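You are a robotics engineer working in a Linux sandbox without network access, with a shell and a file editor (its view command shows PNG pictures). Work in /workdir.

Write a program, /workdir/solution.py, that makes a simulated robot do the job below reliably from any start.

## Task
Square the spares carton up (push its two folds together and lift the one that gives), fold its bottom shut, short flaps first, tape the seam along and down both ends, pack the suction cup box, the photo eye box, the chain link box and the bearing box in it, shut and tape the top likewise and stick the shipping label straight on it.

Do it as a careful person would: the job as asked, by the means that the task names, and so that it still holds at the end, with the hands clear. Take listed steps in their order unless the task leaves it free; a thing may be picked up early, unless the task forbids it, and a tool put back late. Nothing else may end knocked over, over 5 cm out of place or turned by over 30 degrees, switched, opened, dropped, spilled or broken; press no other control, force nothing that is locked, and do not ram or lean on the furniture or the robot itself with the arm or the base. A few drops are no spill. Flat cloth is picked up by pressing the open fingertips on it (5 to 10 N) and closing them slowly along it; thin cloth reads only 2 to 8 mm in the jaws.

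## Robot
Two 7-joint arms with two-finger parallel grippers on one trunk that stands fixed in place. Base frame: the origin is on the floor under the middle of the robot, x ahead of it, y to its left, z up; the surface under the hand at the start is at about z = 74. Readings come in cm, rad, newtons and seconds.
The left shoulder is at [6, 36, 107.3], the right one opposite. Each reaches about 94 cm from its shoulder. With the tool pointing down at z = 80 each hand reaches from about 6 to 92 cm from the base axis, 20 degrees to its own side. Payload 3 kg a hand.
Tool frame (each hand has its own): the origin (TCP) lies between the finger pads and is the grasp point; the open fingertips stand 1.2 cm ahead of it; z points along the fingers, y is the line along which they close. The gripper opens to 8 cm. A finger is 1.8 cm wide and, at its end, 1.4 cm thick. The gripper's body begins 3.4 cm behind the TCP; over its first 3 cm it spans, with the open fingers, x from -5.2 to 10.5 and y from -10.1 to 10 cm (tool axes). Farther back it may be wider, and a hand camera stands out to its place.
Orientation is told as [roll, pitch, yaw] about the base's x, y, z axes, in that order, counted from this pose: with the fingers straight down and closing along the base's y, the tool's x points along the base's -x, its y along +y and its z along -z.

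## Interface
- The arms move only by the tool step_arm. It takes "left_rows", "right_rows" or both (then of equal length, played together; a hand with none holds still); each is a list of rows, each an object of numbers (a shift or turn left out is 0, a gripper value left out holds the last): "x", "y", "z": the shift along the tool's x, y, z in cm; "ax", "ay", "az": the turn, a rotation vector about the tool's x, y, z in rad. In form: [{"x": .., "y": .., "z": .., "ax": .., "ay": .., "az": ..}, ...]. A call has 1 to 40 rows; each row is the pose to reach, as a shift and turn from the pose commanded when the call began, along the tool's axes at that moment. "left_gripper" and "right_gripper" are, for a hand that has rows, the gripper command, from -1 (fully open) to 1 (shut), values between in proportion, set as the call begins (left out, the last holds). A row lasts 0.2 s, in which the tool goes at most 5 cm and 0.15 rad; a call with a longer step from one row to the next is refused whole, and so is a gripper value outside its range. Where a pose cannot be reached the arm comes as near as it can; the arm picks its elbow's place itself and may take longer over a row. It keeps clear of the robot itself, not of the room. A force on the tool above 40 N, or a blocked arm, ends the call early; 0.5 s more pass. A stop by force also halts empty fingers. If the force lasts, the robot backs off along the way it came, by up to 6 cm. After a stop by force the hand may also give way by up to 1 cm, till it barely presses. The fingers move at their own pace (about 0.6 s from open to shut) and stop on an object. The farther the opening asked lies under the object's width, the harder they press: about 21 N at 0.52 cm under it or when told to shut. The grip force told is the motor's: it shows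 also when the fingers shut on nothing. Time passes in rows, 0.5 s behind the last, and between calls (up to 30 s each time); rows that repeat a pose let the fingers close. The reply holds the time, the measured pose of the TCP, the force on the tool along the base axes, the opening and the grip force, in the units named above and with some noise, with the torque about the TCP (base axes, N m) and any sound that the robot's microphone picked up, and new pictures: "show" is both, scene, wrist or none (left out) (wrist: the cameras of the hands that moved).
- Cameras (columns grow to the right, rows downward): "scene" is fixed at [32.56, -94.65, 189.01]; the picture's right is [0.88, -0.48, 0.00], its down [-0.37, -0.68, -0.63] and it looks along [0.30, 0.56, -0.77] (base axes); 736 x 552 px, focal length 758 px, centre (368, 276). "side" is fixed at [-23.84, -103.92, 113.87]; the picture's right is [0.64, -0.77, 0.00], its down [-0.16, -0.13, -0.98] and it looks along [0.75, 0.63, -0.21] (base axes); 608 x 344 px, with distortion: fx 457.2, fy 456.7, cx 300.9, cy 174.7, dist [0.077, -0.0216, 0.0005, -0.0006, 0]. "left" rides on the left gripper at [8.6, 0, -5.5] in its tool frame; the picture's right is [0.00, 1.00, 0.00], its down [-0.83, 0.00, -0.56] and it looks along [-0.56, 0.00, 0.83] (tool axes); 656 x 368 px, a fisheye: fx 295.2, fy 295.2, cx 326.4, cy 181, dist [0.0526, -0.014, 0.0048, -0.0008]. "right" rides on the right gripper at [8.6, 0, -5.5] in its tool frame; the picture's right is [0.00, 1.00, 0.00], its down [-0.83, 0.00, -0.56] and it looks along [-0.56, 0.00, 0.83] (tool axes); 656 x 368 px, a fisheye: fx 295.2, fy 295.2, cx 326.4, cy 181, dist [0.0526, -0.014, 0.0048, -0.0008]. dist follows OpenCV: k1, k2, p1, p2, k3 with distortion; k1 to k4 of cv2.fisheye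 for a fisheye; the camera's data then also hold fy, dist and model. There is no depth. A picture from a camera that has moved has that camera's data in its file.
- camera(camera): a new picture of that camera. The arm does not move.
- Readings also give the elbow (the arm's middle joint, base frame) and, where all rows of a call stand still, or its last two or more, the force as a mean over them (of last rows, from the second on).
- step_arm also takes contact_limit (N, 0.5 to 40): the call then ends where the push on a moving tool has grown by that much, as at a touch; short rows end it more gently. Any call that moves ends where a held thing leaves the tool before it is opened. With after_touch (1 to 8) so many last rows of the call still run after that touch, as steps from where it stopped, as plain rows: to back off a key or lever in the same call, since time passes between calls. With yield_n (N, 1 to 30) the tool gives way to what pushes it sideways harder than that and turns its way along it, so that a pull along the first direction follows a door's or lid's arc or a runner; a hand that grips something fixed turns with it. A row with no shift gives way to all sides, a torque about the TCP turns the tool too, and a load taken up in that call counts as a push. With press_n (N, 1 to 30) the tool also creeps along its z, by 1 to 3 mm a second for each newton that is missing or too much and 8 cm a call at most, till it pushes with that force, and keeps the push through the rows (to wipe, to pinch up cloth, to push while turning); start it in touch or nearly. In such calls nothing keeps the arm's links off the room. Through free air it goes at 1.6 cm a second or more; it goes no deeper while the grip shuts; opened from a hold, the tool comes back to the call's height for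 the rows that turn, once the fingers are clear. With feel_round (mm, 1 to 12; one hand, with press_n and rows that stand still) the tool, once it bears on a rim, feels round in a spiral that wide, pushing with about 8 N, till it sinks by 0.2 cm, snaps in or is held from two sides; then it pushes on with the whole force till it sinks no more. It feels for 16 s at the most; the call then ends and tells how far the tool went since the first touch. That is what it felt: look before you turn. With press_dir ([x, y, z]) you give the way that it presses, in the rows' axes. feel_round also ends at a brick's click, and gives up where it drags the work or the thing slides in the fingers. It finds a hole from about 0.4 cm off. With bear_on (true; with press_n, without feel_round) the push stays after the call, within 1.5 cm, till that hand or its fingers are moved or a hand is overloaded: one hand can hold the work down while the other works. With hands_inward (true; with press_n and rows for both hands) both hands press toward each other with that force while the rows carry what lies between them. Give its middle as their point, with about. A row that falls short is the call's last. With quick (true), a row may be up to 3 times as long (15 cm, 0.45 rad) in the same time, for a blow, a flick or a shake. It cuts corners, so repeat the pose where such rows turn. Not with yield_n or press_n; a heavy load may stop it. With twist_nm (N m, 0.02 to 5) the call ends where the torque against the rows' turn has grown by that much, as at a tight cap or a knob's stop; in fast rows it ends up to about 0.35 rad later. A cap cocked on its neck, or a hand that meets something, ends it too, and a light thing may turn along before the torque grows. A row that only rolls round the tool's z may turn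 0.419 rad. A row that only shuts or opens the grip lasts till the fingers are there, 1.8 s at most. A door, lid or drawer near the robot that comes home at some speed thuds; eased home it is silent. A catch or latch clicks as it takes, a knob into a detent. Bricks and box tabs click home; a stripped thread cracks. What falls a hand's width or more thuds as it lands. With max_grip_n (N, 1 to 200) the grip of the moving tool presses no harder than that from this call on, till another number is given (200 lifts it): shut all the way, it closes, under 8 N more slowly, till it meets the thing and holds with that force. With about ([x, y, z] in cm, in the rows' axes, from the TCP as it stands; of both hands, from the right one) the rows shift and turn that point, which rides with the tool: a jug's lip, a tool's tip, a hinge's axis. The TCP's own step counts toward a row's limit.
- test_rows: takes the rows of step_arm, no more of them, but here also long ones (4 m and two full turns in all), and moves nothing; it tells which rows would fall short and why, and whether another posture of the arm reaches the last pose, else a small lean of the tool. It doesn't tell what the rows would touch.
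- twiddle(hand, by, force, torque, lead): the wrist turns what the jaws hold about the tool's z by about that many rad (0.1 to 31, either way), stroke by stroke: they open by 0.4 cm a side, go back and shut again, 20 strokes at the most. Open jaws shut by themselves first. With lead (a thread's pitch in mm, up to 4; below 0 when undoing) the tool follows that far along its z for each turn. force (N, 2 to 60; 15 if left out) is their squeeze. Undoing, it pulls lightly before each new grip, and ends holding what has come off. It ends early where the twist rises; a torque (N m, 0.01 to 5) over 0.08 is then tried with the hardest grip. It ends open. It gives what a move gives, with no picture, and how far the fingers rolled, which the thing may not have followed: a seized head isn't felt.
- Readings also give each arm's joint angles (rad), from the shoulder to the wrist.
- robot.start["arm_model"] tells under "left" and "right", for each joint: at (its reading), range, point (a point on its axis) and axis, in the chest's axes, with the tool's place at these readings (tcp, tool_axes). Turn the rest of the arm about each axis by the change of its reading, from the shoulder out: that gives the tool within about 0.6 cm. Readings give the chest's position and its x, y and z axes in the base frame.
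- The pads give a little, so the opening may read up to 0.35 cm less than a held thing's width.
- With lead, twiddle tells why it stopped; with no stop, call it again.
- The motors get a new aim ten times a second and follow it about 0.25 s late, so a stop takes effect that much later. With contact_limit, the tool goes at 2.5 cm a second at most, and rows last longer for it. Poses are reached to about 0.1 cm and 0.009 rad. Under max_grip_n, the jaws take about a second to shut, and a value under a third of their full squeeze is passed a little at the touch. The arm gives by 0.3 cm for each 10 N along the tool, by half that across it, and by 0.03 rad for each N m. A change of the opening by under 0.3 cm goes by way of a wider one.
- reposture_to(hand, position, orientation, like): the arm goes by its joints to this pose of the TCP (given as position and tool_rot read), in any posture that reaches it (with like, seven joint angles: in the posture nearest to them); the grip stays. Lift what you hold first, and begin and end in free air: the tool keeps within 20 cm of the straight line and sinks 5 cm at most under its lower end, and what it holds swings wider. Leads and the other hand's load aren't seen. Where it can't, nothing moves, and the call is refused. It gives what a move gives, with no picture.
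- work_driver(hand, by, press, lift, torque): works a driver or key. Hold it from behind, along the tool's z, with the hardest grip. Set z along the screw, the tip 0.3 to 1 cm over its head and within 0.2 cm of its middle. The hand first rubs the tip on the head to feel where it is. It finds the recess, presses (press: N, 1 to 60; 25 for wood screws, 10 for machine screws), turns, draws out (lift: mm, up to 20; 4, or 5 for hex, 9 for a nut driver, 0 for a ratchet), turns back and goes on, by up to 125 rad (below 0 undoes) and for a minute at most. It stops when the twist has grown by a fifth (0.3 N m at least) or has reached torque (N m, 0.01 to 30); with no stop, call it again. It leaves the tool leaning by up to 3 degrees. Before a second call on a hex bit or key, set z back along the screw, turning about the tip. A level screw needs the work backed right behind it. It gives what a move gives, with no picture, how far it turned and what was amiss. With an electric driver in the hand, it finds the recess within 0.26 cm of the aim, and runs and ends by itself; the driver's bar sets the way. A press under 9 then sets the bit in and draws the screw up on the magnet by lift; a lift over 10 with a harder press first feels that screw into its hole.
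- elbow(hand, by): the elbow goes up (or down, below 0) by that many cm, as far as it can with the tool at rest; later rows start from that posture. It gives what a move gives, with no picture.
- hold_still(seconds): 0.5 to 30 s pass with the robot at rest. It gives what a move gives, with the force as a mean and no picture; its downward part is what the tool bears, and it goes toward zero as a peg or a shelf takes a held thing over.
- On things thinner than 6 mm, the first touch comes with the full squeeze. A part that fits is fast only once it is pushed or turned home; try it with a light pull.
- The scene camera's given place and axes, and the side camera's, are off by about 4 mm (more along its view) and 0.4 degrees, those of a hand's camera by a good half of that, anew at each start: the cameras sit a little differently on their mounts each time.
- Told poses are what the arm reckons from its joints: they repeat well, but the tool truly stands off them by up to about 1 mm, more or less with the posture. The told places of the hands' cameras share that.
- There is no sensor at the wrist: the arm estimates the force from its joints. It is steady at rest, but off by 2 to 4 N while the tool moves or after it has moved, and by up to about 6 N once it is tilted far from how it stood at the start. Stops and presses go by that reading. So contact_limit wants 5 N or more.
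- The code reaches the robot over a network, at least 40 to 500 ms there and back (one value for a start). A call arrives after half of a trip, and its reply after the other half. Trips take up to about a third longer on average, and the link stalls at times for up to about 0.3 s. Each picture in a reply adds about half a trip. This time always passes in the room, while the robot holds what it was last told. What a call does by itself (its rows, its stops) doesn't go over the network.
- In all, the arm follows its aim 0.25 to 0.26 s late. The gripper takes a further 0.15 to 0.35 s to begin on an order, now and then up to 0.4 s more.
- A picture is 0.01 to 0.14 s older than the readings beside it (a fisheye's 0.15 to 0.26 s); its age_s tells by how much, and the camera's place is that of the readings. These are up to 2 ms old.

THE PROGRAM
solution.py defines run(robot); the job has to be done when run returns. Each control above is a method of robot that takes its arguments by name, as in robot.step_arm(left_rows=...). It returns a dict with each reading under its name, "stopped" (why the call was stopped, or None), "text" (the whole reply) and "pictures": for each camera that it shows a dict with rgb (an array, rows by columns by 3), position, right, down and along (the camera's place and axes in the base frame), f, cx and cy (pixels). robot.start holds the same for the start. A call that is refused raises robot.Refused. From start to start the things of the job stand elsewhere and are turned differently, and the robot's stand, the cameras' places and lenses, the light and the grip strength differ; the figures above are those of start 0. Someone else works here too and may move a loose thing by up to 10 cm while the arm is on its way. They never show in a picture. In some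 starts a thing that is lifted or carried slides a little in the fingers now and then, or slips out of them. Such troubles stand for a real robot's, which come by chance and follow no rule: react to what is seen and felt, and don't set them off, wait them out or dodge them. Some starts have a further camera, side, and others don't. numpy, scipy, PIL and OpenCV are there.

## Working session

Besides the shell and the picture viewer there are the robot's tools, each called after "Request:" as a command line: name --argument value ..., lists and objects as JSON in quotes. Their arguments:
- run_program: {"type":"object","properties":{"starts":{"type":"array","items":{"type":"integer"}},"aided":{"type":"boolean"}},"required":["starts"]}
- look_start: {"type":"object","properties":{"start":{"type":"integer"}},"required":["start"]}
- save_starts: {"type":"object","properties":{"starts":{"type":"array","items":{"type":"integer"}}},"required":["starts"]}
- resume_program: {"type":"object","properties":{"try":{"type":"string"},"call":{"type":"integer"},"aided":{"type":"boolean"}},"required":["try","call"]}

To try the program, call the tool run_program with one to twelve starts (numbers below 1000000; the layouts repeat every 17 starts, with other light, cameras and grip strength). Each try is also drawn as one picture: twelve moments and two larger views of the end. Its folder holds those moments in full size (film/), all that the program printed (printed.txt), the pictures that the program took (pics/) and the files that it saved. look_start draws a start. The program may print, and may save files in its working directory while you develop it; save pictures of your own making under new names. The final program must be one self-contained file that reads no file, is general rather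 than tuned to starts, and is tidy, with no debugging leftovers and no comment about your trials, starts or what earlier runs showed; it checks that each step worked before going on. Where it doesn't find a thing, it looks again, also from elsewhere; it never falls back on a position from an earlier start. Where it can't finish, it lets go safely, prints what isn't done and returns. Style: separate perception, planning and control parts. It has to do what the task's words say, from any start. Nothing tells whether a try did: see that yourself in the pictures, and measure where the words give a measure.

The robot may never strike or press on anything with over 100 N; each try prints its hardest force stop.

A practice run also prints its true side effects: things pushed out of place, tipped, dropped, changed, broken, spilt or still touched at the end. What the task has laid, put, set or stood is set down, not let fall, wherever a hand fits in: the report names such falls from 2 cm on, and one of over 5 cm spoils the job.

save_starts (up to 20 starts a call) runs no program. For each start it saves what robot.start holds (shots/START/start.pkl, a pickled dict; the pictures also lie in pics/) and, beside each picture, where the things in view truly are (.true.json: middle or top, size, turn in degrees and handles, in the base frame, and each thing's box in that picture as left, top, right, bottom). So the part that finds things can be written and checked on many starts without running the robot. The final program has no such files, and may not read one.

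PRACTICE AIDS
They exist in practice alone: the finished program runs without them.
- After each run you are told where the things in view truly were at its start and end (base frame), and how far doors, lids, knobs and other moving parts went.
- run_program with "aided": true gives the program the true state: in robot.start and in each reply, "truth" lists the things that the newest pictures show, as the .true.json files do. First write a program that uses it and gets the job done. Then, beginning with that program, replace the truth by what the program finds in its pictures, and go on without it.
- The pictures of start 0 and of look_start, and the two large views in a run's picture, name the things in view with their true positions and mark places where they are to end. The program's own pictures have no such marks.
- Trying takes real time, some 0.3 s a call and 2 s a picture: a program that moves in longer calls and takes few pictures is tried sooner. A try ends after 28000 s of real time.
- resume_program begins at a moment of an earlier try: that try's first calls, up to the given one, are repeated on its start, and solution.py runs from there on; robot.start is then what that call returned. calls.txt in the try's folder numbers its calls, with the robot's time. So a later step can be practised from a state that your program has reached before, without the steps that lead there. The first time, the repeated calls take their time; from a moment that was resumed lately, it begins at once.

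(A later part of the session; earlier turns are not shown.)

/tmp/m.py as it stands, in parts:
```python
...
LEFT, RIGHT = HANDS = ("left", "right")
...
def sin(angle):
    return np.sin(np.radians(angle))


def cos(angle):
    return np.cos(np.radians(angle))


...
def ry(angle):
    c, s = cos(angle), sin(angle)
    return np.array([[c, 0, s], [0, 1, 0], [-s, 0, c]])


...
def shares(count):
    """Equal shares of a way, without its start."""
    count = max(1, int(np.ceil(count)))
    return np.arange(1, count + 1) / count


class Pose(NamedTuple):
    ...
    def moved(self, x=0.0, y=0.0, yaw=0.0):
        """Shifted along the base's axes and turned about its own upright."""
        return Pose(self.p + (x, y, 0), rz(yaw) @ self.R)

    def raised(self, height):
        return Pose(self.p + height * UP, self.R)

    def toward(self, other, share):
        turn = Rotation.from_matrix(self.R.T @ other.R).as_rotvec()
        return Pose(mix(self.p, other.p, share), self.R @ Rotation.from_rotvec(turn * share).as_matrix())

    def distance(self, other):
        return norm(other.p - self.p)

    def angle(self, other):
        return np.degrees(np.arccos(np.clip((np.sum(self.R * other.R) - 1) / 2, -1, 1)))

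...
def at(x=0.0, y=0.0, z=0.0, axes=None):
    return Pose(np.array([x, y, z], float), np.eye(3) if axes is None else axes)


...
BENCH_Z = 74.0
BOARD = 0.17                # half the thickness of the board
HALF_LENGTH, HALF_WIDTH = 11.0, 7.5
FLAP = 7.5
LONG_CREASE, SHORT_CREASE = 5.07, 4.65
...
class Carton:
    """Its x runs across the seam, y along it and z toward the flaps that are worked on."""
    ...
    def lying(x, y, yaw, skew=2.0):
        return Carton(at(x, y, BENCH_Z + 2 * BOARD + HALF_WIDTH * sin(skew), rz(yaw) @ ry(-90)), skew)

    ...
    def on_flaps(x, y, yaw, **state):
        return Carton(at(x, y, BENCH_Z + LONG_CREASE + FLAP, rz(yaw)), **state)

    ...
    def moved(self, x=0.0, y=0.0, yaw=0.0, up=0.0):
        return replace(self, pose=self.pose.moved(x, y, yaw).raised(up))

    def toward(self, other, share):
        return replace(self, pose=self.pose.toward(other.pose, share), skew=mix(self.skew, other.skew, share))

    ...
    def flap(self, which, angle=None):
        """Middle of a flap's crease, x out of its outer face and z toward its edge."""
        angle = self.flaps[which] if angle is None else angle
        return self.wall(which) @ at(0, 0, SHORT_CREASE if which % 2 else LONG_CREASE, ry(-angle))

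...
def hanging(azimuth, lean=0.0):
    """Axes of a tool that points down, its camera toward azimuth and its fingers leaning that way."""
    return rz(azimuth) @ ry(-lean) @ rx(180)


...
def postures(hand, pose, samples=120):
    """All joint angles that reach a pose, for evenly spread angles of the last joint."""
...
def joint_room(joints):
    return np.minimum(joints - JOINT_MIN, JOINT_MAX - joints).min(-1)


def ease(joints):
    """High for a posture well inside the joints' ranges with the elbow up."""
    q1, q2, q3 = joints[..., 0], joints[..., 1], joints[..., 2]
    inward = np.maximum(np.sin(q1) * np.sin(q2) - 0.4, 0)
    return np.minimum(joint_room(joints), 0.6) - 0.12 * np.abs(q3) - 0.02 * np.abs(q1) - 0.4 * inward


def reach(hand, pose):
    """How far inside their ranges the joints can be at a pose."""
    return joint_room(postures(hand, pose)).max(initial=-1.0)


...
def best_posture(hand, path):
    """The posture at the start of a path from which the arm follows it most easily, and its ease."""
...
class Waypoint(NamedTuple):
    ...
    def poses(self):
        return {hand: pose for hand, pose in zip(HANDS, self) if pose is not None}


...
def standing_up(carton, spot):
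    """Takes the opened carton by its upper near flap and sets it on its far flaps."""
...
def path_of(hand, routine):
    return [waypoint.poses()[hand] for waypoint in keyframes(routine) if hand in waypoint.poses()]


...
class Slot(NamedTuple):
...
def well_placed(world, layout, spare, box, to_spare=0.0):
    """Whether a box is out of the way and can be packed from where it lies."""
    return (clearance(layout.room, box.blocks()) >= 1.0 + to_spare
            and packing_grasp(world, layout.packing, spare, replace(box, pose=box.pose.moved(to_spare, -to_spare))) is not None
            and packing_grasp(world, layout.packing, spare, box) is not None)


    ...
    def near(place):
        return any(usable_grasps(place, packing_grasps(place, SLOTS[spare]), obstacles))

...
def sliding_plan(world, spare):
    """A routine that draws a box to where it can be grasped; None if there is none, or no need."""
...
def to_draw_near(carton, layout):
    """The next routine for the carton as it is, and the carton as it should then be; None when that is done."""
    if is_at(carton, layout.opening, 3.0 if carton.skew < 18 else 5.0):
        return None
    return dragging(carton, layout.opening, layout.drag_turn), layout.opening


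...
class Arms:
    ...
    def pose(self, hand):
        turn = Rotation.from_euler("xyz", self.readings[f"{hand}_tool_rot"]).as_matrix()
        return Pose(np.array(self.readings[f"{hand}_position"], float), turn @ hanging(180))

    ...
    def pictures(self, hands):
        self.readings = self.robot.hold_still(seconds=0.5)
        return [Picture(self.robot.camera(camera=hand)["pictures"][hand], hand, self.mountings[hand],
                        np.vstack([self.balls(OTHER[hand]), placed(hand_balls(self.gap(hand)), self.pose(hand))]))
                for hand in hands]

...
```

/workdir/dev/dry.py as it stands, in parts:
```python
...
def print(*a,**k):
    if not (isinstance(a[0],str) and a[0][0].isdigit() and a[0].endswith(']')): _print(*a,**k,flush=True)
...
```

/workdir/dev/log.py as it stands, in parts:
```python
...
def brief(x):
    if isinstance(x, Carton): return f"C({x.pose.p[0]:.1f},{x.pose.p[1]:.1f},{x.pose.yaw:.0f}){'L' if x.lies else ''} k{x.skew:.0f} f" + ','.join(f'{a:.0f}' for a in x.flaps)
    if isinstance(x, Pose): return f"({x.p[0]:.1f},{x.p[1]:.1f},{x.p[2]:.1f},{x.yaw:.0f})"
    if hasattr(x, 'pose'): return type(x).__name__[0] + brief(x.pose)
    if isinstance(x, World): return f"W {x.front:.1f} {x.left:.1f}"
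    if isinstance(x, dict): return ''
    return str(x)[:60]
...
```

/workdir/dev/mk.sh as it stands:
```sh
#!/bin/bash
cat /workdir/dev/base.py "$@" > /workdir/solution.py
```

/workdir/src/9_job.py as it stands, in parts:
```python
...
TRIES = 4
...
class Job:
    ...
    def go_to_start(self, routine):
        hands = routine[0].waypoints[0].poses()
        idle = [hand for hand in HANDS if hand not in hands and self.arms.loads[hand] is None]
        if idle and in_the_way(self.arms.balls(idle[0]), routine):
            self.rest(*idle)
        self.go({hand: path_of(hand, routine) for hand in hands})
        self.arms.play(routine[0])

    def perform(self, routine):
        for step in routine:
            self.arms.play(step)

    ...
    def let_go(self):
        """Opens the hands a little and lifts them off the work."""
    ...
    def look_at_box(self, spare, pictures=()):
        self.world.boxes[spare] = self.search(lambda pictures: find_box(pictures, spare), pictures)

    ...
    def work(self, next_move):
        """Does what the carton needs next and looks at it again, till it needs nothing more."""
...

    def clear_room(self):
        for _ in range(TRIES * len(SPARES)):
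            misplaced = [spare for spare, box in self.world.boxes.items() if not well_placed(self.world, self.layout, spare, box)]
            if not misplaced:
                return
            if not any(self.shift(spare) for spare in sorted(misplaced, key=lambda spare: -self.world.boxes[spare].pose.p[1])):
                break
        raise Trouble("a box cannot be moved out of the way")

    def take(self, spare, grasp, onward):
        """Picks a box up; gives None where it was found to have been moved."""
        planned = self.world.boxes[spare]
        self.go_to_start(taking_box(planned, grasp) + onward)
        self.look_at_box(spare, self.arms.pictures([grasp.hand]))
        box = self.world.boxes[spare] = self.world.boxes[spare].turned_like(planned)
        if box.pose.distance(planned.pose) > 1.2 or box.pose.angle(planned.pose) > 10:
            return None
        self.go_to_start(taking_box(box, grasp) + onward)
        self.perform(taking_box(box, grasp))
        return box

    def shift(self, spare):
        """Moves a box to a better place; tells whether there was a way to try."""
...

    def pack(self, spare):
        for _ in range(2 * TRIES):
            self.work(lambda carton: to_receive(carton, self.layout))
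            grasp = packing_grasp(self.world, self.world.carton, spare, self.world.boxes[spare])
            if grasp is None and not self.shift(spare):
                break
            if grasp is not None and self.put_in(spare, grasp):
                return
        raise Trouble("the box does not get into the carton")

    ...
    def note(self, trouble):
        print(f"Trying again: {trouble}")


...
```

```bash
cd /workdir; cat src/mk.sh dev/log.py dev/truth.py dev/aid.py dev/dry.py dev/fake.py dev/plan17.py dev/layouts.py
```

```text
#!/bin/bash
# mk.sh [out] [dev files appended]
cd /workdir; out=${1:-solution.py}; shift
cat src/[0-9]*.py "$@" > $out


# ---------------------------------------------------------------- dev: logging, checkpoints
import pickle, time, os, sys, types, base64, zlib, traceback
def _register():
    m = types.ModuleType('sol'); m.__dict__.update(globals()); sys.modules['sol'] = m
    for c in (Pose, Block, Carton, Box, Spare, Gun, Label, World, Layout, Picture, Grasp, Waypoint, Stroke): c.__module__ = 'sol'
_init = Picture.__init__
def _pinit(self, data, *a):
    _init(self, data, *a); self.truth = data.get('truth'); self.clock = data.get('clock')
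Picture.__init__ = _pinit
def _get(self): return {**{k: v for k, v in self.__dict__.items() if k in ('hand', 'told', 'pose', 'focal', 'centre', 'bend', 'occluders', 'truth', 'clock')}, 'rgb': cv2.imencode('.png', self.rgb)[1].tobytes()}
def _set(self, d): self.__dict__.update(d); self.rgb = cv2.imdecode(np.frombuffer(d['rgb'], np.uint8), 1)
Picture.__getstate__, Picture.__setstate__ = _get, _set
def brief(x):
    if isinstance(x, Carton): return f"C({x.pose.p[0]:.1f},{x.pose.p[1]:.1f},{x.pose.yaw:.0f}){'L' if x.lies else ''} k{x.skew:.0f} f" + ','.join(f'{a:.0f}' for a in x.flaps)
    if isinstance(x, Pose): return f"({x.p[0]:.1f},{x.p[1]:.1f},{x.p[2]:.1f},{x.yaw:.0f})"
    if hasattr(x, 'pose'): return type(x).__name__[0] + brief(x.pose)
    if isinstance(x, World): return f"W {x.front:.1f} {x.left:.1f}"
    if isinstance(x, dict): return ''
    return str(x)[:60]
class Proxy:
    def __init__(s, r): s.r, s.start, s.Refused, s.clock, s.n, s.pics = r, r.start, r.Refused, 0, 0, 0
    def __getattr__(s, name):
        def call(**kw):
            s.n += 1
            try: r = getattr(s.r, name)(**kw)
            except s.Refused as e: print(f'  [{s.clock:.0f}] REFUSED', name, kw.get('hand'), str(e)[:150]); raise
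            s.clock = r.get('clock', s.clock)
            if name == 'camera':
                s.pics += 1
                for p in r['pictures'].values(): p['truth'] = r.get('truth'); p['clock'] = s.clock
            h = str(r.get('heard') or '').replace('rip', '').strip(', ')
            if h: print(f'  [{s.clock:.0f}] heard', h)
            return r
        return call
LOG = []; RESUME = None; STOP = 99; QUIET = ('track_carton',)
def logged(name):
    fn = globals()[name]
    def call(*a, **k):
        t = time.process_time(); out = fn(*a, **k); LOG.append((STEP, name, a, k, out))
        if name not in QUIET or out is None or out.pose.distance(a[1].pose) > .6: print(f'  [{ROBOT.clock:.0f}]', name, *(s.name[:2] for s in a if isinstance(s, Spare)), brief(out), *([f'{time.process_time() - t:.0f}s'] if time.process_time() - t > 5 else []))
        return out
    globals()[name] = call
def _note(self, t): print(f'  [{ROBOT.clock:.0f}] TROUBLE', str(t)[:140], '<', ' '.join(f'{f.name}:{f.lineno}' for f in traceback.extract_tb(t.__traceback__)[:4]), np.round(self.arms.pose(LEFT).p), np.round(self.arms.pose(RIGHT).p))
Job.note = _note
_feel = Arms.feel
def _lfeel(self, *a):
    n = _feel(self, *a); print(f'  [{ROBOT.clock:.0f}] felt', n, self.force(RIGHT)); return n
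Arms.feel = _lfeel
def run(robot):
    global ROBOT, STEP, JOB
    _register(); t0 = time.time()
    for n in list(globals()):
        if n.startswith(('find_', 'track_')) or n in ('calibrate', 'is_taped'): logged(n)
    ROBOT = robot = Proxy(robot); JOB = job = Job(robot); first = 0; marks = {}
    if RESUME: first, job.world, job.layout, job.arms.mountings = pickle.loads(zlib.decompress(base64.b64decode(RESUME)))
    try:
        for STEP, (name, step) in list(enumerate(job.steps()))[first:STOP]:
            if job.layout and STEP > 3: job.layout.room = job.layout.room[::5].astype(np.float32)
            marks[STEP] = (robot.clock, base64.b64encode(zlib.compress(pickle.dumps((STEP, job.world, job.layout, job.arms.mountings)))).decode())
            print(f'{STEP} {name} [{robot.clock:.0f}]'); step()
        if STOP == 99: job.rest(*HANDS)
        print('DONE', end=' ')
    except Trouble as t: job.note(t); print('FAILED', end=' '); job.let_go()
    except Exception: print(traceback.format_exc()[-900:])
    finally:
        print(f'clock {robot.clock:.0f} calls {robot.n} pics {robot.pics} real {time.time() - t0:.0f} cpu {time.process_time():.0f}')
        if not os.environ.get('DRY'): pickle.dump(marks, open('marks.pkl', 'wb')); pickle.dump(LOG, open('log.pkl', 'wb'))


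# ---------------------------------------------------------------- dev: truth
def truth_of(pictures): return {t['name']: t for p in pictures for t in p.truth or []}
def true_carton(pictures, like):
    T = truth_of(pictures); parts = {n[14:]: t for n, t in T.items() if n.startswith('spares carton')}
    if '' in parts: parts['front wall'] = parts['']
    walls = {n.split()[0]: t for n, t in parts.items() if n.endswith('wall')}; flaps = {tuple(n.split()[:2]): t for n, t in parts.items() if n.endswith('flap')}
    if len(walls) + len(flaps) < 3: return None
    skews = [180 - t['now'] if n == 'back' else t['now'] for n, t in walls.items() if 'now' in t]; skew = np.mean(skews) if skews else like.skew
    model = Carton(at(), skew); names = ['back', 'left', 'front', 'right']; A, B = [], []
    for n, t in walls.items(): A.append(model.wall(names.index(n)).p); B.append(t['centre'])
    for (n, e), t in flaps.items():
        k = (1, 1, 1 if e == 'bottom' else -1); f = model.flap(names.index(n), t['now'])
        A += [f.p * k, f.to_base((0, 0, 3.75)) * k]; B += [t['pivot'], t['centre']]
    A, B = np.array(A), np.array(B); R = Rotation.align_vectors(B - B.mean(0), A - A.mean(0))[0].as_matrix(); pose = Pose(B.mean(0) - R @ A.mean(0), R); end = 'bottom'
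    if R[2, 2] < -.5: pose = pose @ at(axes=ry(180)); names = ['front', 'left', 'back', 'right']; end = 'top'; skew = 180 - skew
    angles = tuple(flaps[n, end]['now'] if (n, end) in flaps else like.flaps[i] for i, n in enumerate(names))
    if abs(R[2, 2]) < .5: return replace(Carton.lying(*pose.p[:2], pose.yaw, skew), flaps=angles)
    return (Carton.on_flaps if end == 'bottom' else Carton.on_bottom)(*pose.p[:2], pose.yaw, skew=skew, flaps=angles)
def true_box(pictures, spare):
    t = truth_of(pictures).get(spare.name)
    if not t: return None
    if t['tilt'] > 20: print('   box tilted', t)
    return Box(at(*t['centre'], rz(t['yaw'])), spare.size)
def true_gun(pictures):
    for n, t in truth_of(pictures).items():
        if 'gun' in n: return Gun(at(*t['centre'], rz(t['yaw'])))
def true_label(pictures):
    t = truth_of(pictures).get('shipping label'); return t and Label(at(*t['centre'], rz(t['yaw'] + 90)))
def true_held_gun(pictures, tool, held):
    for n, t in truth_of(pictures).items():
        if 'gun' in n and 'handles' in t:
            g = tool @ held.inverse(); c, h = g.to_local(t['centre']), g.to_local(t['handles'][0])
            a = np.degrees(np.arctan2(*(c - h)[1::-1]) - np.arctan2(1.75, 9.35)); return c.round(2), round(a, 1), h.round(2)


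def calibrate(pictures): return {hand: at() for hand in HANDS}
def find_carton(pictures, guesses): return true_carton(pictures, guesses[0])
def track_carton(pictures, carton):
    c = true_carton(pictures, carton); return c and replace(carton, pose=c.pose)
def find_box(pictures, spare): return true_box(pictures, spare)
def find_gun(pictures): return true_gun(pictures)
def find_label(pictures): return true_label(pictures)
def find_packed(pictures, carton, spare):
    b = true_box(pictures, spare); b = b and Box(carton.pose.inverse() @ b.pose, b.size)
    return b if b and (np.abs(b.pose.p[:2]) < (7.5, 11)).all() else None
def find_held_gun(pictures, tool, held): print('   gun in hand', true_held_gun(pictures, tool, held)); return held
def is_taped(pictures, carton): return min(carton.flaps) > 80
def find_world(pictures):
    label = true_label(pictures); c = true_carton(pictures, Carton(at(), 2))
    KEYS = LAYOUT_KEYS; i = int(norm(np.array(KEYS) - np.r_[label.pose.p[:2], c.pose.p[:2]]).argmin())
    return World({11: 58, 12: 58.5, 16: 58.5}.get(i, 54), [38, 44, 38, 33, 33, 38, 27, 27, 36, 48, 38, 48, 43, 33, 33, 27, 48][i], c, true_gun(pictures), label, {s: true_box(pictures, s) for s in SPARES})
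LAYOUT_KEYS = [[89, 1, 74, -31], [85, 0, 67, -25], [91, -9, 75, -30], [84, -5, 71, -40], [87, 4, 67, -40], [87, 4, 69, -21], [86, -7, 67, -44], [86, -9, 72, -42], [86, -4, 72, -37], [89, 14, 71, -24], [90, 3, 70, -34], [89, 13, 67, -21], [89, 12, 71, -28], [87, 2, 76, -39], [78, -6, 71, -41], [86, -9, 72, -42], [90, 9, 73, -22]]
"""dry run of the whole job on an ideal world with a kinematic robot"""
import sys, os; os.environ['DRY']='1'; ARGS=sys.argv[1:]; __name__='x'
exec(open('/workdir/dev/plan17.py').read())
import fake
exec(open('/workdir/dev/log.py').read())
class R:
    class Refused(Exception): pass
    def __init__(s):
        s.q={LEFT:np.array([.18,.25,.1,1.75,-.03,1.15,.29]),RIGHT:np.array([-.03,-.06,.01,2.39,0,.81,-.02])}; s.t=0; s.gap={h:8. for h in HANDS}
        s.cmd={h:forward(h,s.q[h])[0] for h in HANDS}; s.start=s.reply()
    def reply(s):
        r=dict(clock=s.t,stopped=None)
        for h in HANDS: r.update({h+'_position':s.cmd[h].p,h+'_tool_rot':Rotation.from_matrix(s.cmd[h].R@hanging(180)).as_euler('xyz'),h+'_force':[0,0,0],h+'_finger_gap':s.gap[h],h+'_joint angles':s.q[h]})
        return r
    def hold_still(s,seconds): s.t+=seconds; return s.reply()
    def camera(s,camera): return dict(pictures={camera:dict(rgb=np.zeros((2,2,3)),right=[1,0,0],down=[0,1,0],along=[0,0,1],position=[0,0,0],f=1,fy=1,cx=0,cy=0,dist=[0]*4)})
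    def reposture_to(s,hand,position,orientation,like):
        s.cmd[hand]=Pose(np.array(position),Rotation.from_euler('xyz',orientation).as_matrix()@hanging(180)); s.q[hand]=np.array(like); s.t+=2; return s.reply()
    def elbow(s,hand,by):
        o=postures(hand,s.cmd[hand],300); s.q[hand]=o[norm(o-[-1.18,1.3,1.67,2.14,-1.87,.81,-2.51]).argmin()]; return s.reply()
    def step_arm(s,**kw):
        hs=[h for h in HANDS if h+'_rows' in kw]; c0=dict(s.cmd); m=[9,'']; err=0; dq=0; ap=99; cl=99; last=dict(c0)
        for h in hs:
            if h+'_gripper' in kw: s.gap[h]=max((1-kw[h+'_gripper'])*4,HOLDS[0] or 0)
        w=JOB.world
        for i in range(len(kw[hs[0]+'_rows'])):
            s.t+=.2
            for h in hs:
                r=kw[h+'_rows'][i]; P=c0[h]@at(r['x'],r['y'],r['z'],Rotation.from_rotvec([r['ax'],r['ay'],r['az']]).as_matrix()); M=MIRROR[h]
                assert P.distance(last[h])<5 and P.angle(last[h])<8.5; last[h]=P
                q,e=fake.ik(s.q[h],M@P.p,M@P.R@M); dq=max(dq,np.abs(q-s.q[h]).max()); s.q[h]=q; s.cmd[h]=P; err=max(err,e*30)
                room=np.minimum(q-JOINT_MIN,JOINT_MAX-q)
                if room.min()<m[0]: m=[room.min(),f'{h[0]}q{room.argmin()+1}']
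            if i%3==0 or i==len(kw[hs[0]+'_rows'])-1:
                B={h:arm_balls(h,s.q[h],hand_balls(s.gap[h])) for h in HANDS}; ap=min(ap,distance_between(*B.values()))
                if w: cl=min(cl,clearance(np.vstack([forward(h,s.q[h])[1] for h in HANDS]),w.obstacles(without=[w.carton] if STEP<5 else [])))
        if 'press_n' in kw:
            for h in hs: s.cmd[h]=GOAL[0].poses()[h]
        s.t+=.7
        if m[0]<.15 or err>.1 or dq>.5 or ap<.5 or cl<.5: print(f'    !! {ROUTINE[0]} m{m[0]:.2f}({m[1]}) err{err:.1f} dq{dq:.2f} apart{ap:.1f} links{cl:.1f}')
        return s.reply()
HOLDS=[None]; GOAL=[None]; ROUTINE=['']; NAMES={}
_stroke=stroke
def stroke(*a,**k):
    s=_stroke(*a,**k); f=sys._getframe(1); NAMES[id(s)]=f'{f.f_code.co_name}:{f.f_lineno}'; return s
_play=Arms.play
def play(self,step):
    HOLDS[0]=step.holds; GOAL[0]=step.waypoints[-1]; ROUTINE[0]=NAMES.get(id(step)); a=dict(self.aims); _play(self,step)
    l=step.waypoints[-1].load
    if isinstance(l,Box): TRUE.boxes[[s for s in SPARES if sorted(s.size)==sorted(l.size)][0]]=l
    if ROUTINE[0].startswith('sliding') and step.press is not None:
        (h,p),=step.waypoints[-1].poses().items(); s=min(SPARES,key=lambda s:TRUE.boxes[s].pose.distance(a[h])); TRUE.boxes[s]=replace(TRUE.boxes[s],pose=TRUE.boxes[s].pose.moved(*(p.p-a[h].p)[:2]))
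Arms.play=play
def feel(self,waypoints,*a): self.play(stroke(*waypoints[:9])); return 8
Arms.feel=feel
def calibrate(p): return {h:at() for h in HANDS}
def find_world(p): return replace(TRUE,boxes=dict(TRUE.boxes))
def find_carton(p,g): return g[0]
def track_carton(p,c): return c
def find_box(p,s): b=TRUE.boxes[s]; return Box(at(*b.pose.p[:2],74+b.size[2]/2,b.pose.R),b.size)
def find_gun(p): return TRUE.gun
def find_label(p): return TRUE.label
def find_held_gun(p,t,h): return h
def is_taped(p,c): return True
def find_packed(p,c,s): b=TRUE.boxes[s]; return Box(c.pose.inverse()@b.pose@at(z=-(1.2 if s in (SUCTION_CUPS,CHAIN_LINKS) else .2)),b.size)
def logged(n): pass
_print=print
def print(*a,**k):
    if not (isinstance(a[0],str) and a[0][0].isdigit() and a[0].endswith(']')): _print(*a,**k,flush=True)
for i in map(int,ARGS):
    TRUE=world_of(i); print('== start',i); run(R())
"""kinematic stand-in for the robot: reports reach, joint margins, arm-arm distance per call"""
import numpy as np, traceback
from scipy.spatial.transform import Rotation as Rot
from kin import LO, HI, SH, MIR
from base import rpy_of, rot_of
def rz(a): c, s = np.cos(a), np.sin(a); return np.array([[c, -s, 0], [s, c, 0], [0, 0, 1]])
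def ry(a): c, s = np.cos(a), np.sin(a); return np.array([[c, 0, s], [0, 1, 0], [-s, 0, c]])
def chain(q):
    R1 = rz(q[0]); R2 = R1 @ ry(q[1]); p3 = SH + 31.6 * R2[:, 2]; R3 = R2 @ rz(q[2]); e = p3 + 8.25 * R3[:, 0]
    R4 = R3 @ ry(q[3]); p4 = e - 8.25 * R4[:, 0]; w = p4 + 38.4 * R4[:, 2]; R5 = R4 @ rz(q[4]); R6 = R5 @ ry(q[5]); p7 = w - 8.8 * R6[:, 0]
    R = R6 @ rz(q[6]); p = p7 + 20.7 * R[:, 2]
    A = np.array([[0, 0, 1], R1[:, 1], R2[:, 2], R3[:, 1], R4[:, 2], R5[:, 1], R6[:, 2]]); O = np.array([SH, SH, p3, e, w, w, p7])
    return p, R, np.vstack([np.cross(A, p - O).T / 30, A.T]), np.array([SH, p3, e, p4, w, p7, p - 4 * R[:, 2]])
lo = LO + .01; lo[3] = .5; hi = HI - .01
def ik(q, p, R):
    q = q.copy()
    for it in range(25):
        p0, R0, J, _ = chain(q); e = np.r_[(p - p0) / 30, Rot.from_matrix(R @ R0.T).as_rotvec()]
        if it > 2 and np.abs(e).max() < 1e-4: break
        Jp = J.T @ np.linalg.inv(J @ J.T + 1e-4 * np.eye(6))
        g = np.maximum(0, .45 - (q - lo)) - np.maximum(0, .45 - (hi - q)); g[3] = 0
        d = Jp @ e + (np.eye(7) - Jp @ J) @ g * (.4 if it < 12 else 0)
        q = np.clip(q + d * min(1, .2 / np.abs(d).max()), lo, hi)
    return q, np.abs(e).max()
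def dense(P): return np.vstack([np.linspace(P[i], P[i + 1], 8) for i in range(len(P) - 1)])
class Fake:
    class Refused(Exception): pass
    def __init__(s, ql=(.18, .25, .1, 1.75, -.03, 1.15, .29), qr=(-.03, -.06, .01, 2.39, 0, .81, -.02), verbose=True):
        s.q = {'left': np.array(ql), 'right': np.array(qr)}; s.t = 0; s.verbose = verbose; s.cmd = {h: s.pose(h) for h in s.q}; s.start = s.reply(); s.worst = [9, 0, 99, 0]
    def M(s, h): return MIR if h == 'left' else np.eye(3)
    def pose(s, h): p, R = chain(s.q[h])[:2]; M = s.M(h); return M @ p, M @ R @ M
    def reply(s):
        r = dict(clock=round(s.t, 1), stopped=None, text='', pictures={}, truth=[])
        for h in s.q:
            p, R = s.cmd[h]
            r.update({h + '_position': p, h + '_tool_rot': rpy_of(R), h + '_force': [0, 0, 0], h + '_moment': [0, 0, 0], h + '_mean force': [0, 0, 0], h + '_finger_gap': 0, h + '_joint angles': s.q[h]})
        return r
    def camera(s, camera): return s.reply()
    def hold_still(s, seconds): return s.reply()
    def step_arm(s, **kw):
        hs = [h for h in s.q if kw.get(h + '_rows')]; c0 = dict(s.cmd); info = {h: [9, 0, 0, 0, 0] for h in hs}; dist = 99
        for i in range(len(kw[hs[0] + '_rows'])):
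            s.t += .2
            for h in hs:
                r = kw[h + '_rows'][i]; p0, R0 = c0[h]; M = s.M(h)
                p = p0 + R0 @ [r['x'], r['y'], r['z']]; R = R0 @ Rot.from_rotvec([r['ax'], r['ay'], r['az']]).as_matrix()
                q, e = ik(s.q[h], M @ p, M @ R @ M); f = info[h]; f[4] = max(f[4], np.abs(q - s.q[h]).max()); s.q[h] = q; s.cmd[h] = (p, R)
                m = np.minimum(q - LO, HI - q)
                if m.min() < f[0]: f[:2] = m.min(), m.argmin() + 1
                f[2] = max(f[2], np.linalg.norm(chain(q)[3][4] - SH)); f[3] = max(f[3], e)
            A, B = (dense(chain(s.q[h])[3]) @ s.M(h) for h in s.q); dist = min(dist, np.linalg.norm(A[:, None] - B, axis=2).min())
        s.t += .7
        where = [f for f in traceback.extract_stack() if f.name not in ('go', 'play', 'hold', 'sweep', 'step_arm', 'to', 'move', 'follow', '_call')][-1]
        for f in info.values(): s.worst = [min(s.worst[0], f[0]), max(s.worst[1], f[2]), min(s.worst[2], dist), max(s.worst[3], f[3])]
        bad = dist < 13 or any(f[0] < .25 or f[2] > 70.5 or f[3] > .003 or f[4] > .45 for f in info.values())
        if s.verbose > 1 or (bad and s.verbose):
            print(f'  [{where.name}:{where.lineno}] d{dist:.0f}', *(f"{h[0]} m{f[0]:.2f}(q{f[1]}) w{f[2]:.1f} dq{f[4]:.2f}" + (f' FAIL{f[3] * 30:.1f}' if f[3] > .003 else '') + (f' {s.q[h].round(1)}' if s.verbose > 2 else '') for h, f in info.items()))
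        return s.reply()
import sys, time; sys.path.insert(0,'/workdir/dev')
import subprocess; subprocess.run(['/workdir/src/mk.sh','/tmp/m.py']); exec(open('/tmp/m.py').read())
from layouts import load
import os, pickle
EDGE={11:58,12:58.5,16:58.5}; LEFTE=[38,44,38,33,33,38,27,27,36,48,38,48,43,33,33,27,48]
def truths():
    if not os.path.exists('/tmp/T.pkl'): pickle.dump([load(i)[1] for i in range(17)],open('/tmp/T.pkl','wb'))
    return pickle.load(open('/tmp/T.pkl','rb'))
def world_of(i):
    T=truths()[i]; t=T['spares carton']; a=wrapped(t['yaw']+90); c=np.array(t['centre'])+rz(a)@[0,-7.5,0]
    g=[t for n,t in T.items() if 'gun' in n][0]; l=T['shipping label']
    return World(EDGE.get(i,54),LEFTE[i],Carton.lying(c[0],c[1],a),Gun(at(*g['centre'],rz(g['yaw']))),Label(at(*l['centre'],rz(l['yaw']+90))),{s:Box(at(*T[s.name]['centre'],rz(T[s.name]['yaw'])),s.size) for s in SPARES})
def f(c): return f"({c.pose.p[0]:.0f},{c.pose.p[1]:.0f},{c.pose.yaw:.0f})"
if __name__=='__main__':
  for i in map(int,sys.argv[1:]) if sys.argv[1:] else range(17):
    t0=time.time(); w=world_of(i); L=Layout(w); t1=time.time()
    print(i,end=' | ')
    for _ in range(14):
        bad=sorted([s for s,b in w.boxes.items() if not well_placed(w,L,s,b)],key=lambda s:-w.boxes[s].pose.p[1])
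        if not bad: break
        for s in bad:
            p=shifting_plan(w,L,s)
            if p: print(s.name[:2],p[0].hand[0],f(w.boxes[s]),'>',f(p[1]),end='; '); w.boxes[s]=p[1]; break
        else:
            for s in bad:
                r=sliding_plan(w,s)
                if r:
                    (h,a),(_,b)=[next(iter(r[k].waypoints[0].poses().items())) for k in (2,3)]; new=replace(w.boxes[s],pose=w.boxes[s].pose.moved(*(b.p-a.p)[:2]))
                    print(s.name[:2],'SLIDE',h[0],f(w.boxes[s]),'>',f(new),f'{np.degrees(np.arccos(-a.R[2,2])):.0f}/{azimuth_of(a):.0f}',end='; '); w.boxes[s]=new; break
            else:
                print('STUCK',[s.name[:2] for s in bad],end=' ')
                if w.carton is L.opening: break
                w.carton=L.opening
    print(f't{time.time()-t1:.1f}',flush=True)
import pickle, glob, numpy as np
def load(i):
    d = glob.glob(f'/workdir/runs/03[01]_start{i}')[0]
    return pickle.load(open(d + '/survey.pkl', 'rb'))
if __name__ == '__main__':
    out, T = load(11)
    for n, t in T.items(): print(t)
```

```bash
cd /workdir; python3 - <<'E'
s=open('src/9_job.py').read()
old=s[s.index("    def clear_room(self):"):s.index("    def take(self, spare")]
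new='''    def clear_room(self):
        """Boxes that the flat carton hems in get their turn once it has been drawn near."""
        self.arrange_boxes()
        self.work(lambda carton: to_draw_near(carton, self.layout))
        self.arrange_boxes()

    def arrange_boxes(self):
        boxes = self.world.boxes
        for _ in range(TRIES * len(SPARES)):
            misplaced = [spare for spare in boxes if not well_placed(self.world, self.layout, spare, boxes[spare])]
            misplaced.sort(key=lambda spare: -boxes[spare].pose.p[1])
            if not any(map(self.shift, misplaced)) and not any(map(self.slide, misplaced)):
                return

'''
s=s.replace(old,new)
s=s.replace('''    def pack(self, spare):
''','''    def slide(self, spare):
        """Draws a box to where it can be grasped; tells whether there was a way to try."""
        routine, planned = sliding_plan(self.world, spare), self.world.boxes[spare]
        if routine is None:
            return False
        hands = routine[0].waypoints[0].poses()
        try:
            self.go_to_start(routine)
            self.look_at_box(spare, self.arms.pictures(hands))
            if self.world.boxes[spare].pose.distance(planned.pose) > 0.8:
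                return True
            self.perform(routine)
        except Trouble as trouble:
            self.note(trouble)
            self.let_go()
        self.look_at_box(spare, self.arms.pictures(hands))
        return True

    def pack(self, spare):
''')
s=s.replace("if grasp is None and not self.shift(spare):","if grasp is None and not self.shift(spare) and not self.slide(spare):")
open('src/9_job.py','w').write(s)
E
time python3 dev/dry.py 11 0
```

```text
== start 11
  [228] TROUBLE the work is out of reach < work:1534 close_in:1445 go_to_start:1434 go:1417 [ 57. -13. 108.] [ 57. -40. 108.]
  [238] TROUBLE the work is out of reach < work:1534 close_in:1445 go_to_start:1434 go:1417 [ 57. -13. 108.] [ 57. -40. 108.]
  [248] TROUBLE the work is out of reach < work:1534 close_in:1445 go_to_start:1434 go:1417 [ 57. -13. 108.] [ 57. -40. 108.]
  [257] TROUBLE the work is out of reach < work:1534 close_in:1445 go_to_start:1434 go:1417 [ 57. -13. 108.] [ 57. -40. 108.]
  [267] TROUBLE the work is out of reach < work:1534 close_in:1445 go_to_start:1434 go:1417 [ 57. -13. 108.] [ 57. -40. 108.]
  [277] TROUBLE the work is out of reach < work:1534 close_in:1445 go_to_start:1434 go:1417 [ 57. -13. 108.] [ 57. -40. 108.]
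  [287] TROUBLE the work is out of reach < work:1534 close_in:1445 go_to_start:1434 go:1417 [ 57. -13. 108.] [ 57. -40. 108.]
  [296] TROUBLE the work is out of reach < work:1534 close_in:1445 go_to_start:1434 go:1417 [ 57. -13. 108.] [ 57. -40. 108.]
  [306] TROUBLE the carton does not come out as it should < run:62 <lambda>:1398 work:1542 [ 57. -13. 108.] [ 57. -40. 108.]
FAILED clock 311 calls 249 pics 40 real 8 cpu 9
== start 0
    !! standing_up:570 m0.11(rq2) err0.0 dq0.08 apart20.5 links22.2
    !! standing_up:571 m0.03(rq2) err0.0 dq0.04 apart27.1 links18.0
    !! pinch:485 m0.03(rq2) err0.0 dq0.02 apart27.1 links17.8
    !! standing_up:573 m0.05(rq2) err0.0 dq0.30 apart9.7 links16.7
  [656] TROUBLE the work is out of reach < put_in:1627 take:1563 go_to_start:1434 go:1417 [ 51.  -5. 110.] [ 54. -56. 110.]
  [663] TROUBLE the work is out of reach < put_in:1627 take:1563 go_to_start:1434 go:1417 [ 66.  -6. 107.] [ 54. -56. 113.]
  [671] TROUBLE the work is out of reach < put_in:1627 take:1563 go_to_start:1434 go:1417 [ 66.  -6. 107.] [ 54. -56. 116.]
  [679] TROUBLE the work is out of reach < put_in:1627 take:1563 go_to_start:1434 go:1417 [ 66.  -6. 107.] [ 54. -56. 119.]
  [721] TROUBLE the work is out of reach < work:1534 close_in:1445 go_to_start:1434 go:1417 [ 51.  -5. 110.] [ 73. -19. 110.]
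  [731] TROUBLE the work is out of reach < work:1534 close_in:1445 go_to_start:1434 go:1417 [ 51.  -5. 110.] [ 73. -19. 110.]
  [740] TROUBLE the work is out of reach < work:1534 close_in:1445 go_to_start:1434 go:1417 [ 51.  -5. 110.] [ 73. -19. 110.]
  [750] TROUBLE the work is out of reach < work:1534 close_in:1445 go_to_start:1434 go:1417 [ 51.  -5. 110.] [ 73. -19. 110.]
  [760] TROUBLE the work is out of reach < work:1534 close_in:1445 go_to_start:1434 go:1417 [ 51.  -5. 110.] [ 73. -19. 110.]
  [769] TROUBLE the work is out of reach < work:1534 close_in:1445 go_to_start:1434 go:1417 [ 51.  -5. 110.] [ 73. -19. 110.]
  [779] TROUBLE the work is out of reach < work:1534 close_in:1445 go_to_start:1434 go:1417 [ 51.  -5. 110.] [ 73. -19. 110.]
  [789] TROUBLE the work is out of reach < work:1534 close_in:1445 go_to_start:1434 go:1417 [ 51.  -5. 110.] [ 73. -19. 110.]
  [798] TROUBLE the carton does not come out as it should < run:62 <lambda>:1403 work:1542 [ 51.  -5. 110.] [ 73. -19. 110.]
FAILED clock 804 calls 545 pics 82 real 17 cpu 26
real	0m25.526s
user	0m25.580s
sys	0m0.108s
```

```bash
cd /workdir; cat >> dev/dry.py <<'E'
E
python3 - <<'E'
s=open('/workdir/dev/dry.py').read()
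s=s.replace("def logged(n): pass","""_go=Job.go
def go(self,paths,postures=None):
    for h,p in paths.items():
        q,e=best_posture(h,p)
        if e<0.0 and postures is None: print('    ?? ease',h,round(e,2),sys._getframe(2).f_code.co_name,brief(self.world.carton),' '.join(f'{reach(h,x):.1f}' for x in p)); 
        if q is None and postures is None: print(' '.join(f'{a.distance(b):.0f}/{a.angle(b):.0f}' for a,b in zip(p,p[1:]))); raise SystemError
    return _go(self,paths,postures)
Job.go=go
def logged(n): pass""")
open('/workdir/dev/dry.py','w').write(s)
E
python3 dev/dry.py 11 0 2>&1 | grep -v '^  File\|^    [a-z_^~]\|Traceback' | cut -c1-400
```

```text
== start 11
    ?? ease right -inf close_in C(63.0,-26.3,-0)L k26 f0,0,0,0 0.4 0.4 0.5 0.5 0.5 0.6 0.7 1.0 1.1 1.0 1.0 1.0 1.0
14/2 4/0 0/0 3/1 9/7 8/20 6/20 6/20 2/5 1/0 0/0 4/0
                                                                                                                         ^^^^^^^^^^^^^^^^^
SystemError

clock 228 calls 173 pics 24 real 9 cpu 10
== start 0
    ?? ease right -0.09 close_in C(59.0,-26.3,-0)L k26 f0,0,0,0 0.3 0.4 0.4 0.4 0.4 0.5 0.6 1.0 1.1 1.0 1.0 1.0 1.0
    !! standing_up:570 m0.11(rq2) err0.0 dq0.08 apart20.5 links22.2
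    !! standing_up:571 m0.03(rq2) err0.0 dq0.04 apart27.1 links18.0
    !! pinch:485 m0.03(rq2) err0.0 dq0.02 apart27.1 links17.8
    !! standing_up:573 m0.05(rq2) err0.0 dq0.30 apart9.7 links16.7
    ?? ease left -inf take C(65.0,-7.0,57) k90 f0,0,-76,0 0.8 0.8 0.9 0.9 0.8 0.8 1.3 0.8 0.8 0.8 0.8 0.8 0.8 0.8
9/0 3/0 0/0 2/0 18/0 28/98 15/49 7/0 12/0 1/0 0/0 3/0 16/0
                                                                                                                         ^^^^^^^^^^^^^^^^^
SystemError

clock 656 calls 419 pics 58 real 15 cpu 25
```

```bash
cd /workdir; cat > /tmp/t.py <<'E'
__name__='x'
exec(open('/workdir/dev/plan17.py').read())
np.set_printoptions(precision=2,suppress=True,linewidth=150)
for x in (59,63):
    r=standing_up(Carton.lying(x,-26.3,0,26),Carton.on_flaps(66,-18,20,skew=26)); p=path_of(RIGHT,r)
    for k in (2,6,8):
        o=postures(RIGHT,p[k],60); o=o[np.argsort(o[:,6])]; o=o[joint_room(o)>.1]
        print(x,k); print(np.c_[o,joint_room(o),ease(o)][::max(1,len(o)//7)])
E
python3 /tmp/t.py; grep -n "def stand" -A16 dev/exp1.py | head -40
```

```text
59 2
[[-1.89  1.62  1.17  2.45  2.14 -0.1  -2.29  0.11 -0.07]
 [-1.85  1.46  1.18  2.55  1.86  0.04 -1.9   0.27  0.09]
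 [ 1.73 -0.71 -2.23  2.64  1.89  0.77 -1.51  0.39  0.09]
 [ 0.71  0.7  -0.91  2.75  2.34  1.73 -1.03  0.29  0.16]
 [-1.97  1.62  0.96  2.81  0.02 -0.25 -0.35  0.1  -0.05]
 [-1.92  1.58  0.85  2.79 -0.44 -0.26  0.04  0.15  0.01]
 [-1.86  1.54  0.77  2.73 -0.87 -0.28  0.43  0.19  0.06]
 [ 1.4  -1.46 -2.44  2.65 -1.23 -0.39  0.82  0.19 -0.13]]
59 6
[[ 1.41  0.57 -1.6   2.44  1.75  1.28 -0.15  0.6   0.32]
 [ 1.55 -0.39 -1.57  2.47  1.17  0.44 -0.06  0.57  0.35]
 [ 1.54 -0.61 -1.54  2.51  0.86  0.26  0.14  0.53  0.31]
 [-1.61  0.72  1.59  2.54  0.59  0.19  0.33  0.5   0.27]
 [-1.62  0.83  1.54  2.57  0.2   0.15  0.62  0.47  0.25]
 [-1.63  0.92  1.48  2.57 -0.19  0.15  0.91  0.47  0.26]
 [ 1.51 -1.03 -1.71  2.54 -0.58  0.19  1.2   0.49  0.26]
 [-1.65  1.22  1.42  2.49 -0.99  0.32  1.49  0.51  0.3 ]]
59 8
[[ 0.85  1.52 -1.79  1.56  2.01  2.28  0.72  0.21 -0.16]
 [-2.47 -0.72  2.21  1.56  1.13  1.59  0.72  0.39  0.07]
 [-0.34  0.53  0.39  1.62  0.48  1.21  1.01  1.07  0.55]
 [-0.72  0.68  0.88  1.64  0.15  1.14  1.2   0.87  0.48]
 [ 2.32 -0.79 -2.1   1.64 -0.01  1.13  1.3   0.54  0.25]
 [-0.95  1.02  1.28  1.63 -0.33  1.17  1.49  0.58  0.41]
 [-0.98  1.16  1.4   1.62 -0.5   1.22  1.59  0.49  0.3 ]
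 [-0.99  1.51  1.66  1.58 -0.9   1.42  1.79  0.22  0.  ]]
63 2
[[-1.77  1.61  1.21  2.36  2.11 -0.08 -2.19  0.11 -0.07]
 [-1.74  1.48  1.2   2.43  1.9   0.04 -1.9   0.24  0.07]
 [-1.4   0.84  0.97  2.53  1.9   0.65 -1.51  0.51  0.36]
 [-2.56 -0.64  2.34  2.64  2.31  1.6  -1.03  0.3  -0.03]
 [-2.16 -1.01  2.11  2.68  2.62  1.88 -0.74  0.25 -0.17]
 [-1.8   1.6   0.91  2.69 -0.47 -0.27  0.14  0.12 -0.02]
 [-1.76  1.57  0.85  2.65 -0.78 -0.29  0.43  0.16  0.02]
 [-1.66  1.5   0.78  2.56 -1.14 -0.37  0.82  0.2   0.08]]
63 6
[[ 1.3   0.43 -1.46  2.37  1.68  1.15 -0.15  0.66  0.4 ]
 [ 1.7  -0.35 -1.71  2.4   1.19  0.47 -0.06  0.64  0.36]
 [-1.51  0.59  1.52  2.44  0.87  0.29  0.14  0.59  0.38]
 [ 1.61 -0.71 -1.62  2.48  0.6   0.21  0.33  0.56  0.34]
 [ 1.59 -0.83 -1.64  2.51  0.21  0.16  0.62  0.53  0.3 ]
 [ 1.58 -0.92 -1.69  2.51 -0.18  0.16  0.91  0.53  0.3 ]
 [ 1.57 -1.04 -1.73  2.48 -0.57  0.2   1.2   0.56  0.32]
 [-1.6   1.24  1.41  2.43 -0.99  0.34  1.49  0.49  0.29]]
63 8
[[ 0.85  1.5  -1.78  1.55  2.    2.27  0.72  0.22 -0.15]
 [-2.47 -0.73  2.2   1.55  1.14  1.6   0.72  0.39  0.07]
 [-0.33  0.53  0.38  1.61  0.48  1.22  1.01  1.07  0.55]
 [-0.71  0.69  0.87  1.63  0.15  1.14  1.2   0.87  0.48]
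 [ 2.33 -0.79 -2.11  1.63 -0.01  1.14  1.3   0.54  0.24]
 [-0.94  1.02  1.28  1.62 -0.34  1.18  1.49  0.58  0.41]
 [-0.98  1.16  1.4   1.61 -0.51  1.23  1.59  0.49  0.3 ]
 [-0.98  1.52  1.67  1.57 -0.91  1.43  1.79  0.21 -0.01]]
46:def stand(b, r):
47-    t = thing(r, 'spares carton'); w = thing(r, 'spares carton back wall'); th = rad(180 - w['now'])
48-    Y = Rz(rad(t['yaw'] + 90)); c = (np.array(t['centre']) + w['centre']) / 2
49-    C0 = np.column_stack([[0, -1, 0], [0, 0, 1], [-1, 0, 0]]); C = Y @ C0
50-    r = b.go(**pinch(c + [0, 0, 12], C, th, 0, 8), left_gripper=.33, right_gripper=.33)
51-    r = b.go(**pinch(c, C, th, 0, 5), v=2)
52-    r = b.go(**pinch(c, C, th, 0, 0), v=1, show='scene'); print(F(r), state(r), r['left_joint angles'], r['right_joint angles'])
53-    r = b.hold('both', 4, left_gripper=1, right_gripper=1); print(F(r), r['left_finger_gap'], r['right_finger_gap'])
54-    c1 = np.array([c[0], c[1], 90.]); fl = rad(15)
55-    r = sweep(b, lambda t: pinch(mix(c, c1, t), C, th, fl * t), 10)
56-    r = sweep(b, lambda t: pinch(c1, C, mix(th, rad(90), t), fl), 12, show='scene'); print(F(r), state(r), r['left_moment'], r['right_moment'])
57-    c2 = np.array([65, -17, 90.])
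58-    r = sweep(b, lambda t: pinch(mix(c1, c2, t), Ry(rad(90) * t) @ C0, rad(90), fl), 16, show='scene'); print(F(r), state(r))
59-    C = Ry(rad(90)) @ C0; c3 = np.array([65, -17, 87.2])
60-    r = b.go(**pinch(c3, C, rad(90), fl), v=.7); print(F(r), r['left_joint angles'], r['right_joint angles'])
61-    return c3, C
```

```bash
cd /workdir; cat > /tmp/t.py <<'E'
__name__='x'
exec(open('/workdir/dev/plan17.py').read())
np.set_printoptions(precision=2,suppress=True,linewidth=150)
def path(x,az,lean,off,spotyaw=20):
    carton=Carton.lying(x,-26.3,0,26); spot=Carton.on_flaps(66,-18,spotyaw,skew=26)
    def by(tube,pitch,back=0,up=0): return (tube.flap(0,0)@at(0,off,6.2+back,ry(pitch)@hanging(az,lean))).raised(up)
    def rising(share):
        tube, tilt = carton.toward(spot, share), 90 * share
        lowest = (HALF_WIDTH * sin(tube.skew) + 2 * BOARD) * cos(tilt) + (LONG_CREASE + FLAP) * sin(tilt)
        return by(tube.moved(up=BENCH_Z + lowest + 1.0 - tube.pose.p[2]), max(0.0, 20 - tilt))
    return [by(carton,22,5,14),by(carton,22,5,7),by(carton,20,4),by(carton,20)]+[rising(s) for s in shares(12)]
for h in HANDS:
  for az in (90,-90):
    for lean in (-50,-38,-20,0,20,38,50):
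        out=[]
        for x in (59,63):
            p=path(x,az,lean,-3*np.sign(lean*az)); q,e=best_posture(h,p); out.append((min(reach(h,k) for k in p),e,q))
        if min(o[0] for o in out)>.25: print(h,az,lean,*[f'r{o[0]:.2f} e{o[1]:.2f} {o[2]}' for o in out])
E
python3 /tmp/t.py; grep -n "def stand1\|def stand_one\|def standup" -A16 dev/exp*.py | head -30; cat runs/014_start11/printed.txt | cut -c1-220 | tail -12
```

```text
left 90 -38 r0.36 e0.13 [ 1.16  0.58 -0.07  1.75 -2.39  0.56  1.31] r0.32 e0.09 [ 1.07  0.64 -0.04  1.66 -2.44  0.51  1.31]
left -90 38 r0.29 e0.08 [ 0.88  0.59  0.25  1.78 -2.42  0.65 -1.96] r0.29 e0.05 [ 1.01  0.64  0.03  1.67 -2.44  0.53 -1.87]
right 90 38 r0.32 e-0.09 [-2.14  1.31  1.04  2.81 -2.02 -0.12  1.84] r0.39 e0.13 [-0.09 -0.19 -0.24  2.87  1.93  1.03 -0.91]
right -90 -38 r0.32 e-0.09 [-2.13  1.3   1.04  2.8  -2.07 -0.12 -1.24] r0.40 e-inf None
C[62.7, -19.2, 74.2] y-88 t0 kb=0 kt=0 kw=148 lb=0 lt=0 lw=32 rb=-0 rt=-0 rw=32
[-0.25, -0.16, -0.12, 2.84, 1.87, 1.01, -0.84]
[-0.27, 0.34, -0.13, 2.69, 2.02, 1.24, -1.21]
[-0.24, 0.38, -0.11, 2.59, 2.06, 1.21, -1.17] C[62.9, -19.1, 74.2] y-87 t0 fb=0 kb=0 kt=0 kw=148 lb=0 lw=32 rb=-0 rt=-0 rw=32
0.34 FL[-0.7, 0.4, 1.2] FR[-2.6, 1.3, -0.9] [0.2, -0.58, -0.31] C[62.8, -17.7, 76.0] y-90 t10 fb=0 kb=-10 kt=-0 kw=168 lb=0 lw=12 rb=-0 rt=1 rw=12
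[-0.04, 0.13, -0.02, 2.08, 0.7, 1.09, 1.13] FL[-0.8, 0.8, -1.4] FR[-0.1, 0.7, -1.9] [-0.04, -0.13, 0.0] C[55.2, -11.1, 89.4] y-90 t88 fb=0 kb=-2 kt=-0 kw=154 lb=0 lw=26 rb=-2 rt=1 rw=26
FL[0.7, -0.5, -1.7] FR[0.4, 0.9, 6.6] C[55.1, -10.6, 86.6] y-90 t90 fb=0 kb=0 kt=-0 kw=154 lb=0 lw=26 rb=-2 rt=1 rw=26
FL[-0.1, 2.8, -1.1] FR[-1.1, 1.5, -3.6] C[56.8, -10.7, 86.6] y-99 t90 fb=0 ft=1 kb=0 kw=154 lb=0 lt=-1 lw=26 rb=-2 rw=26
```

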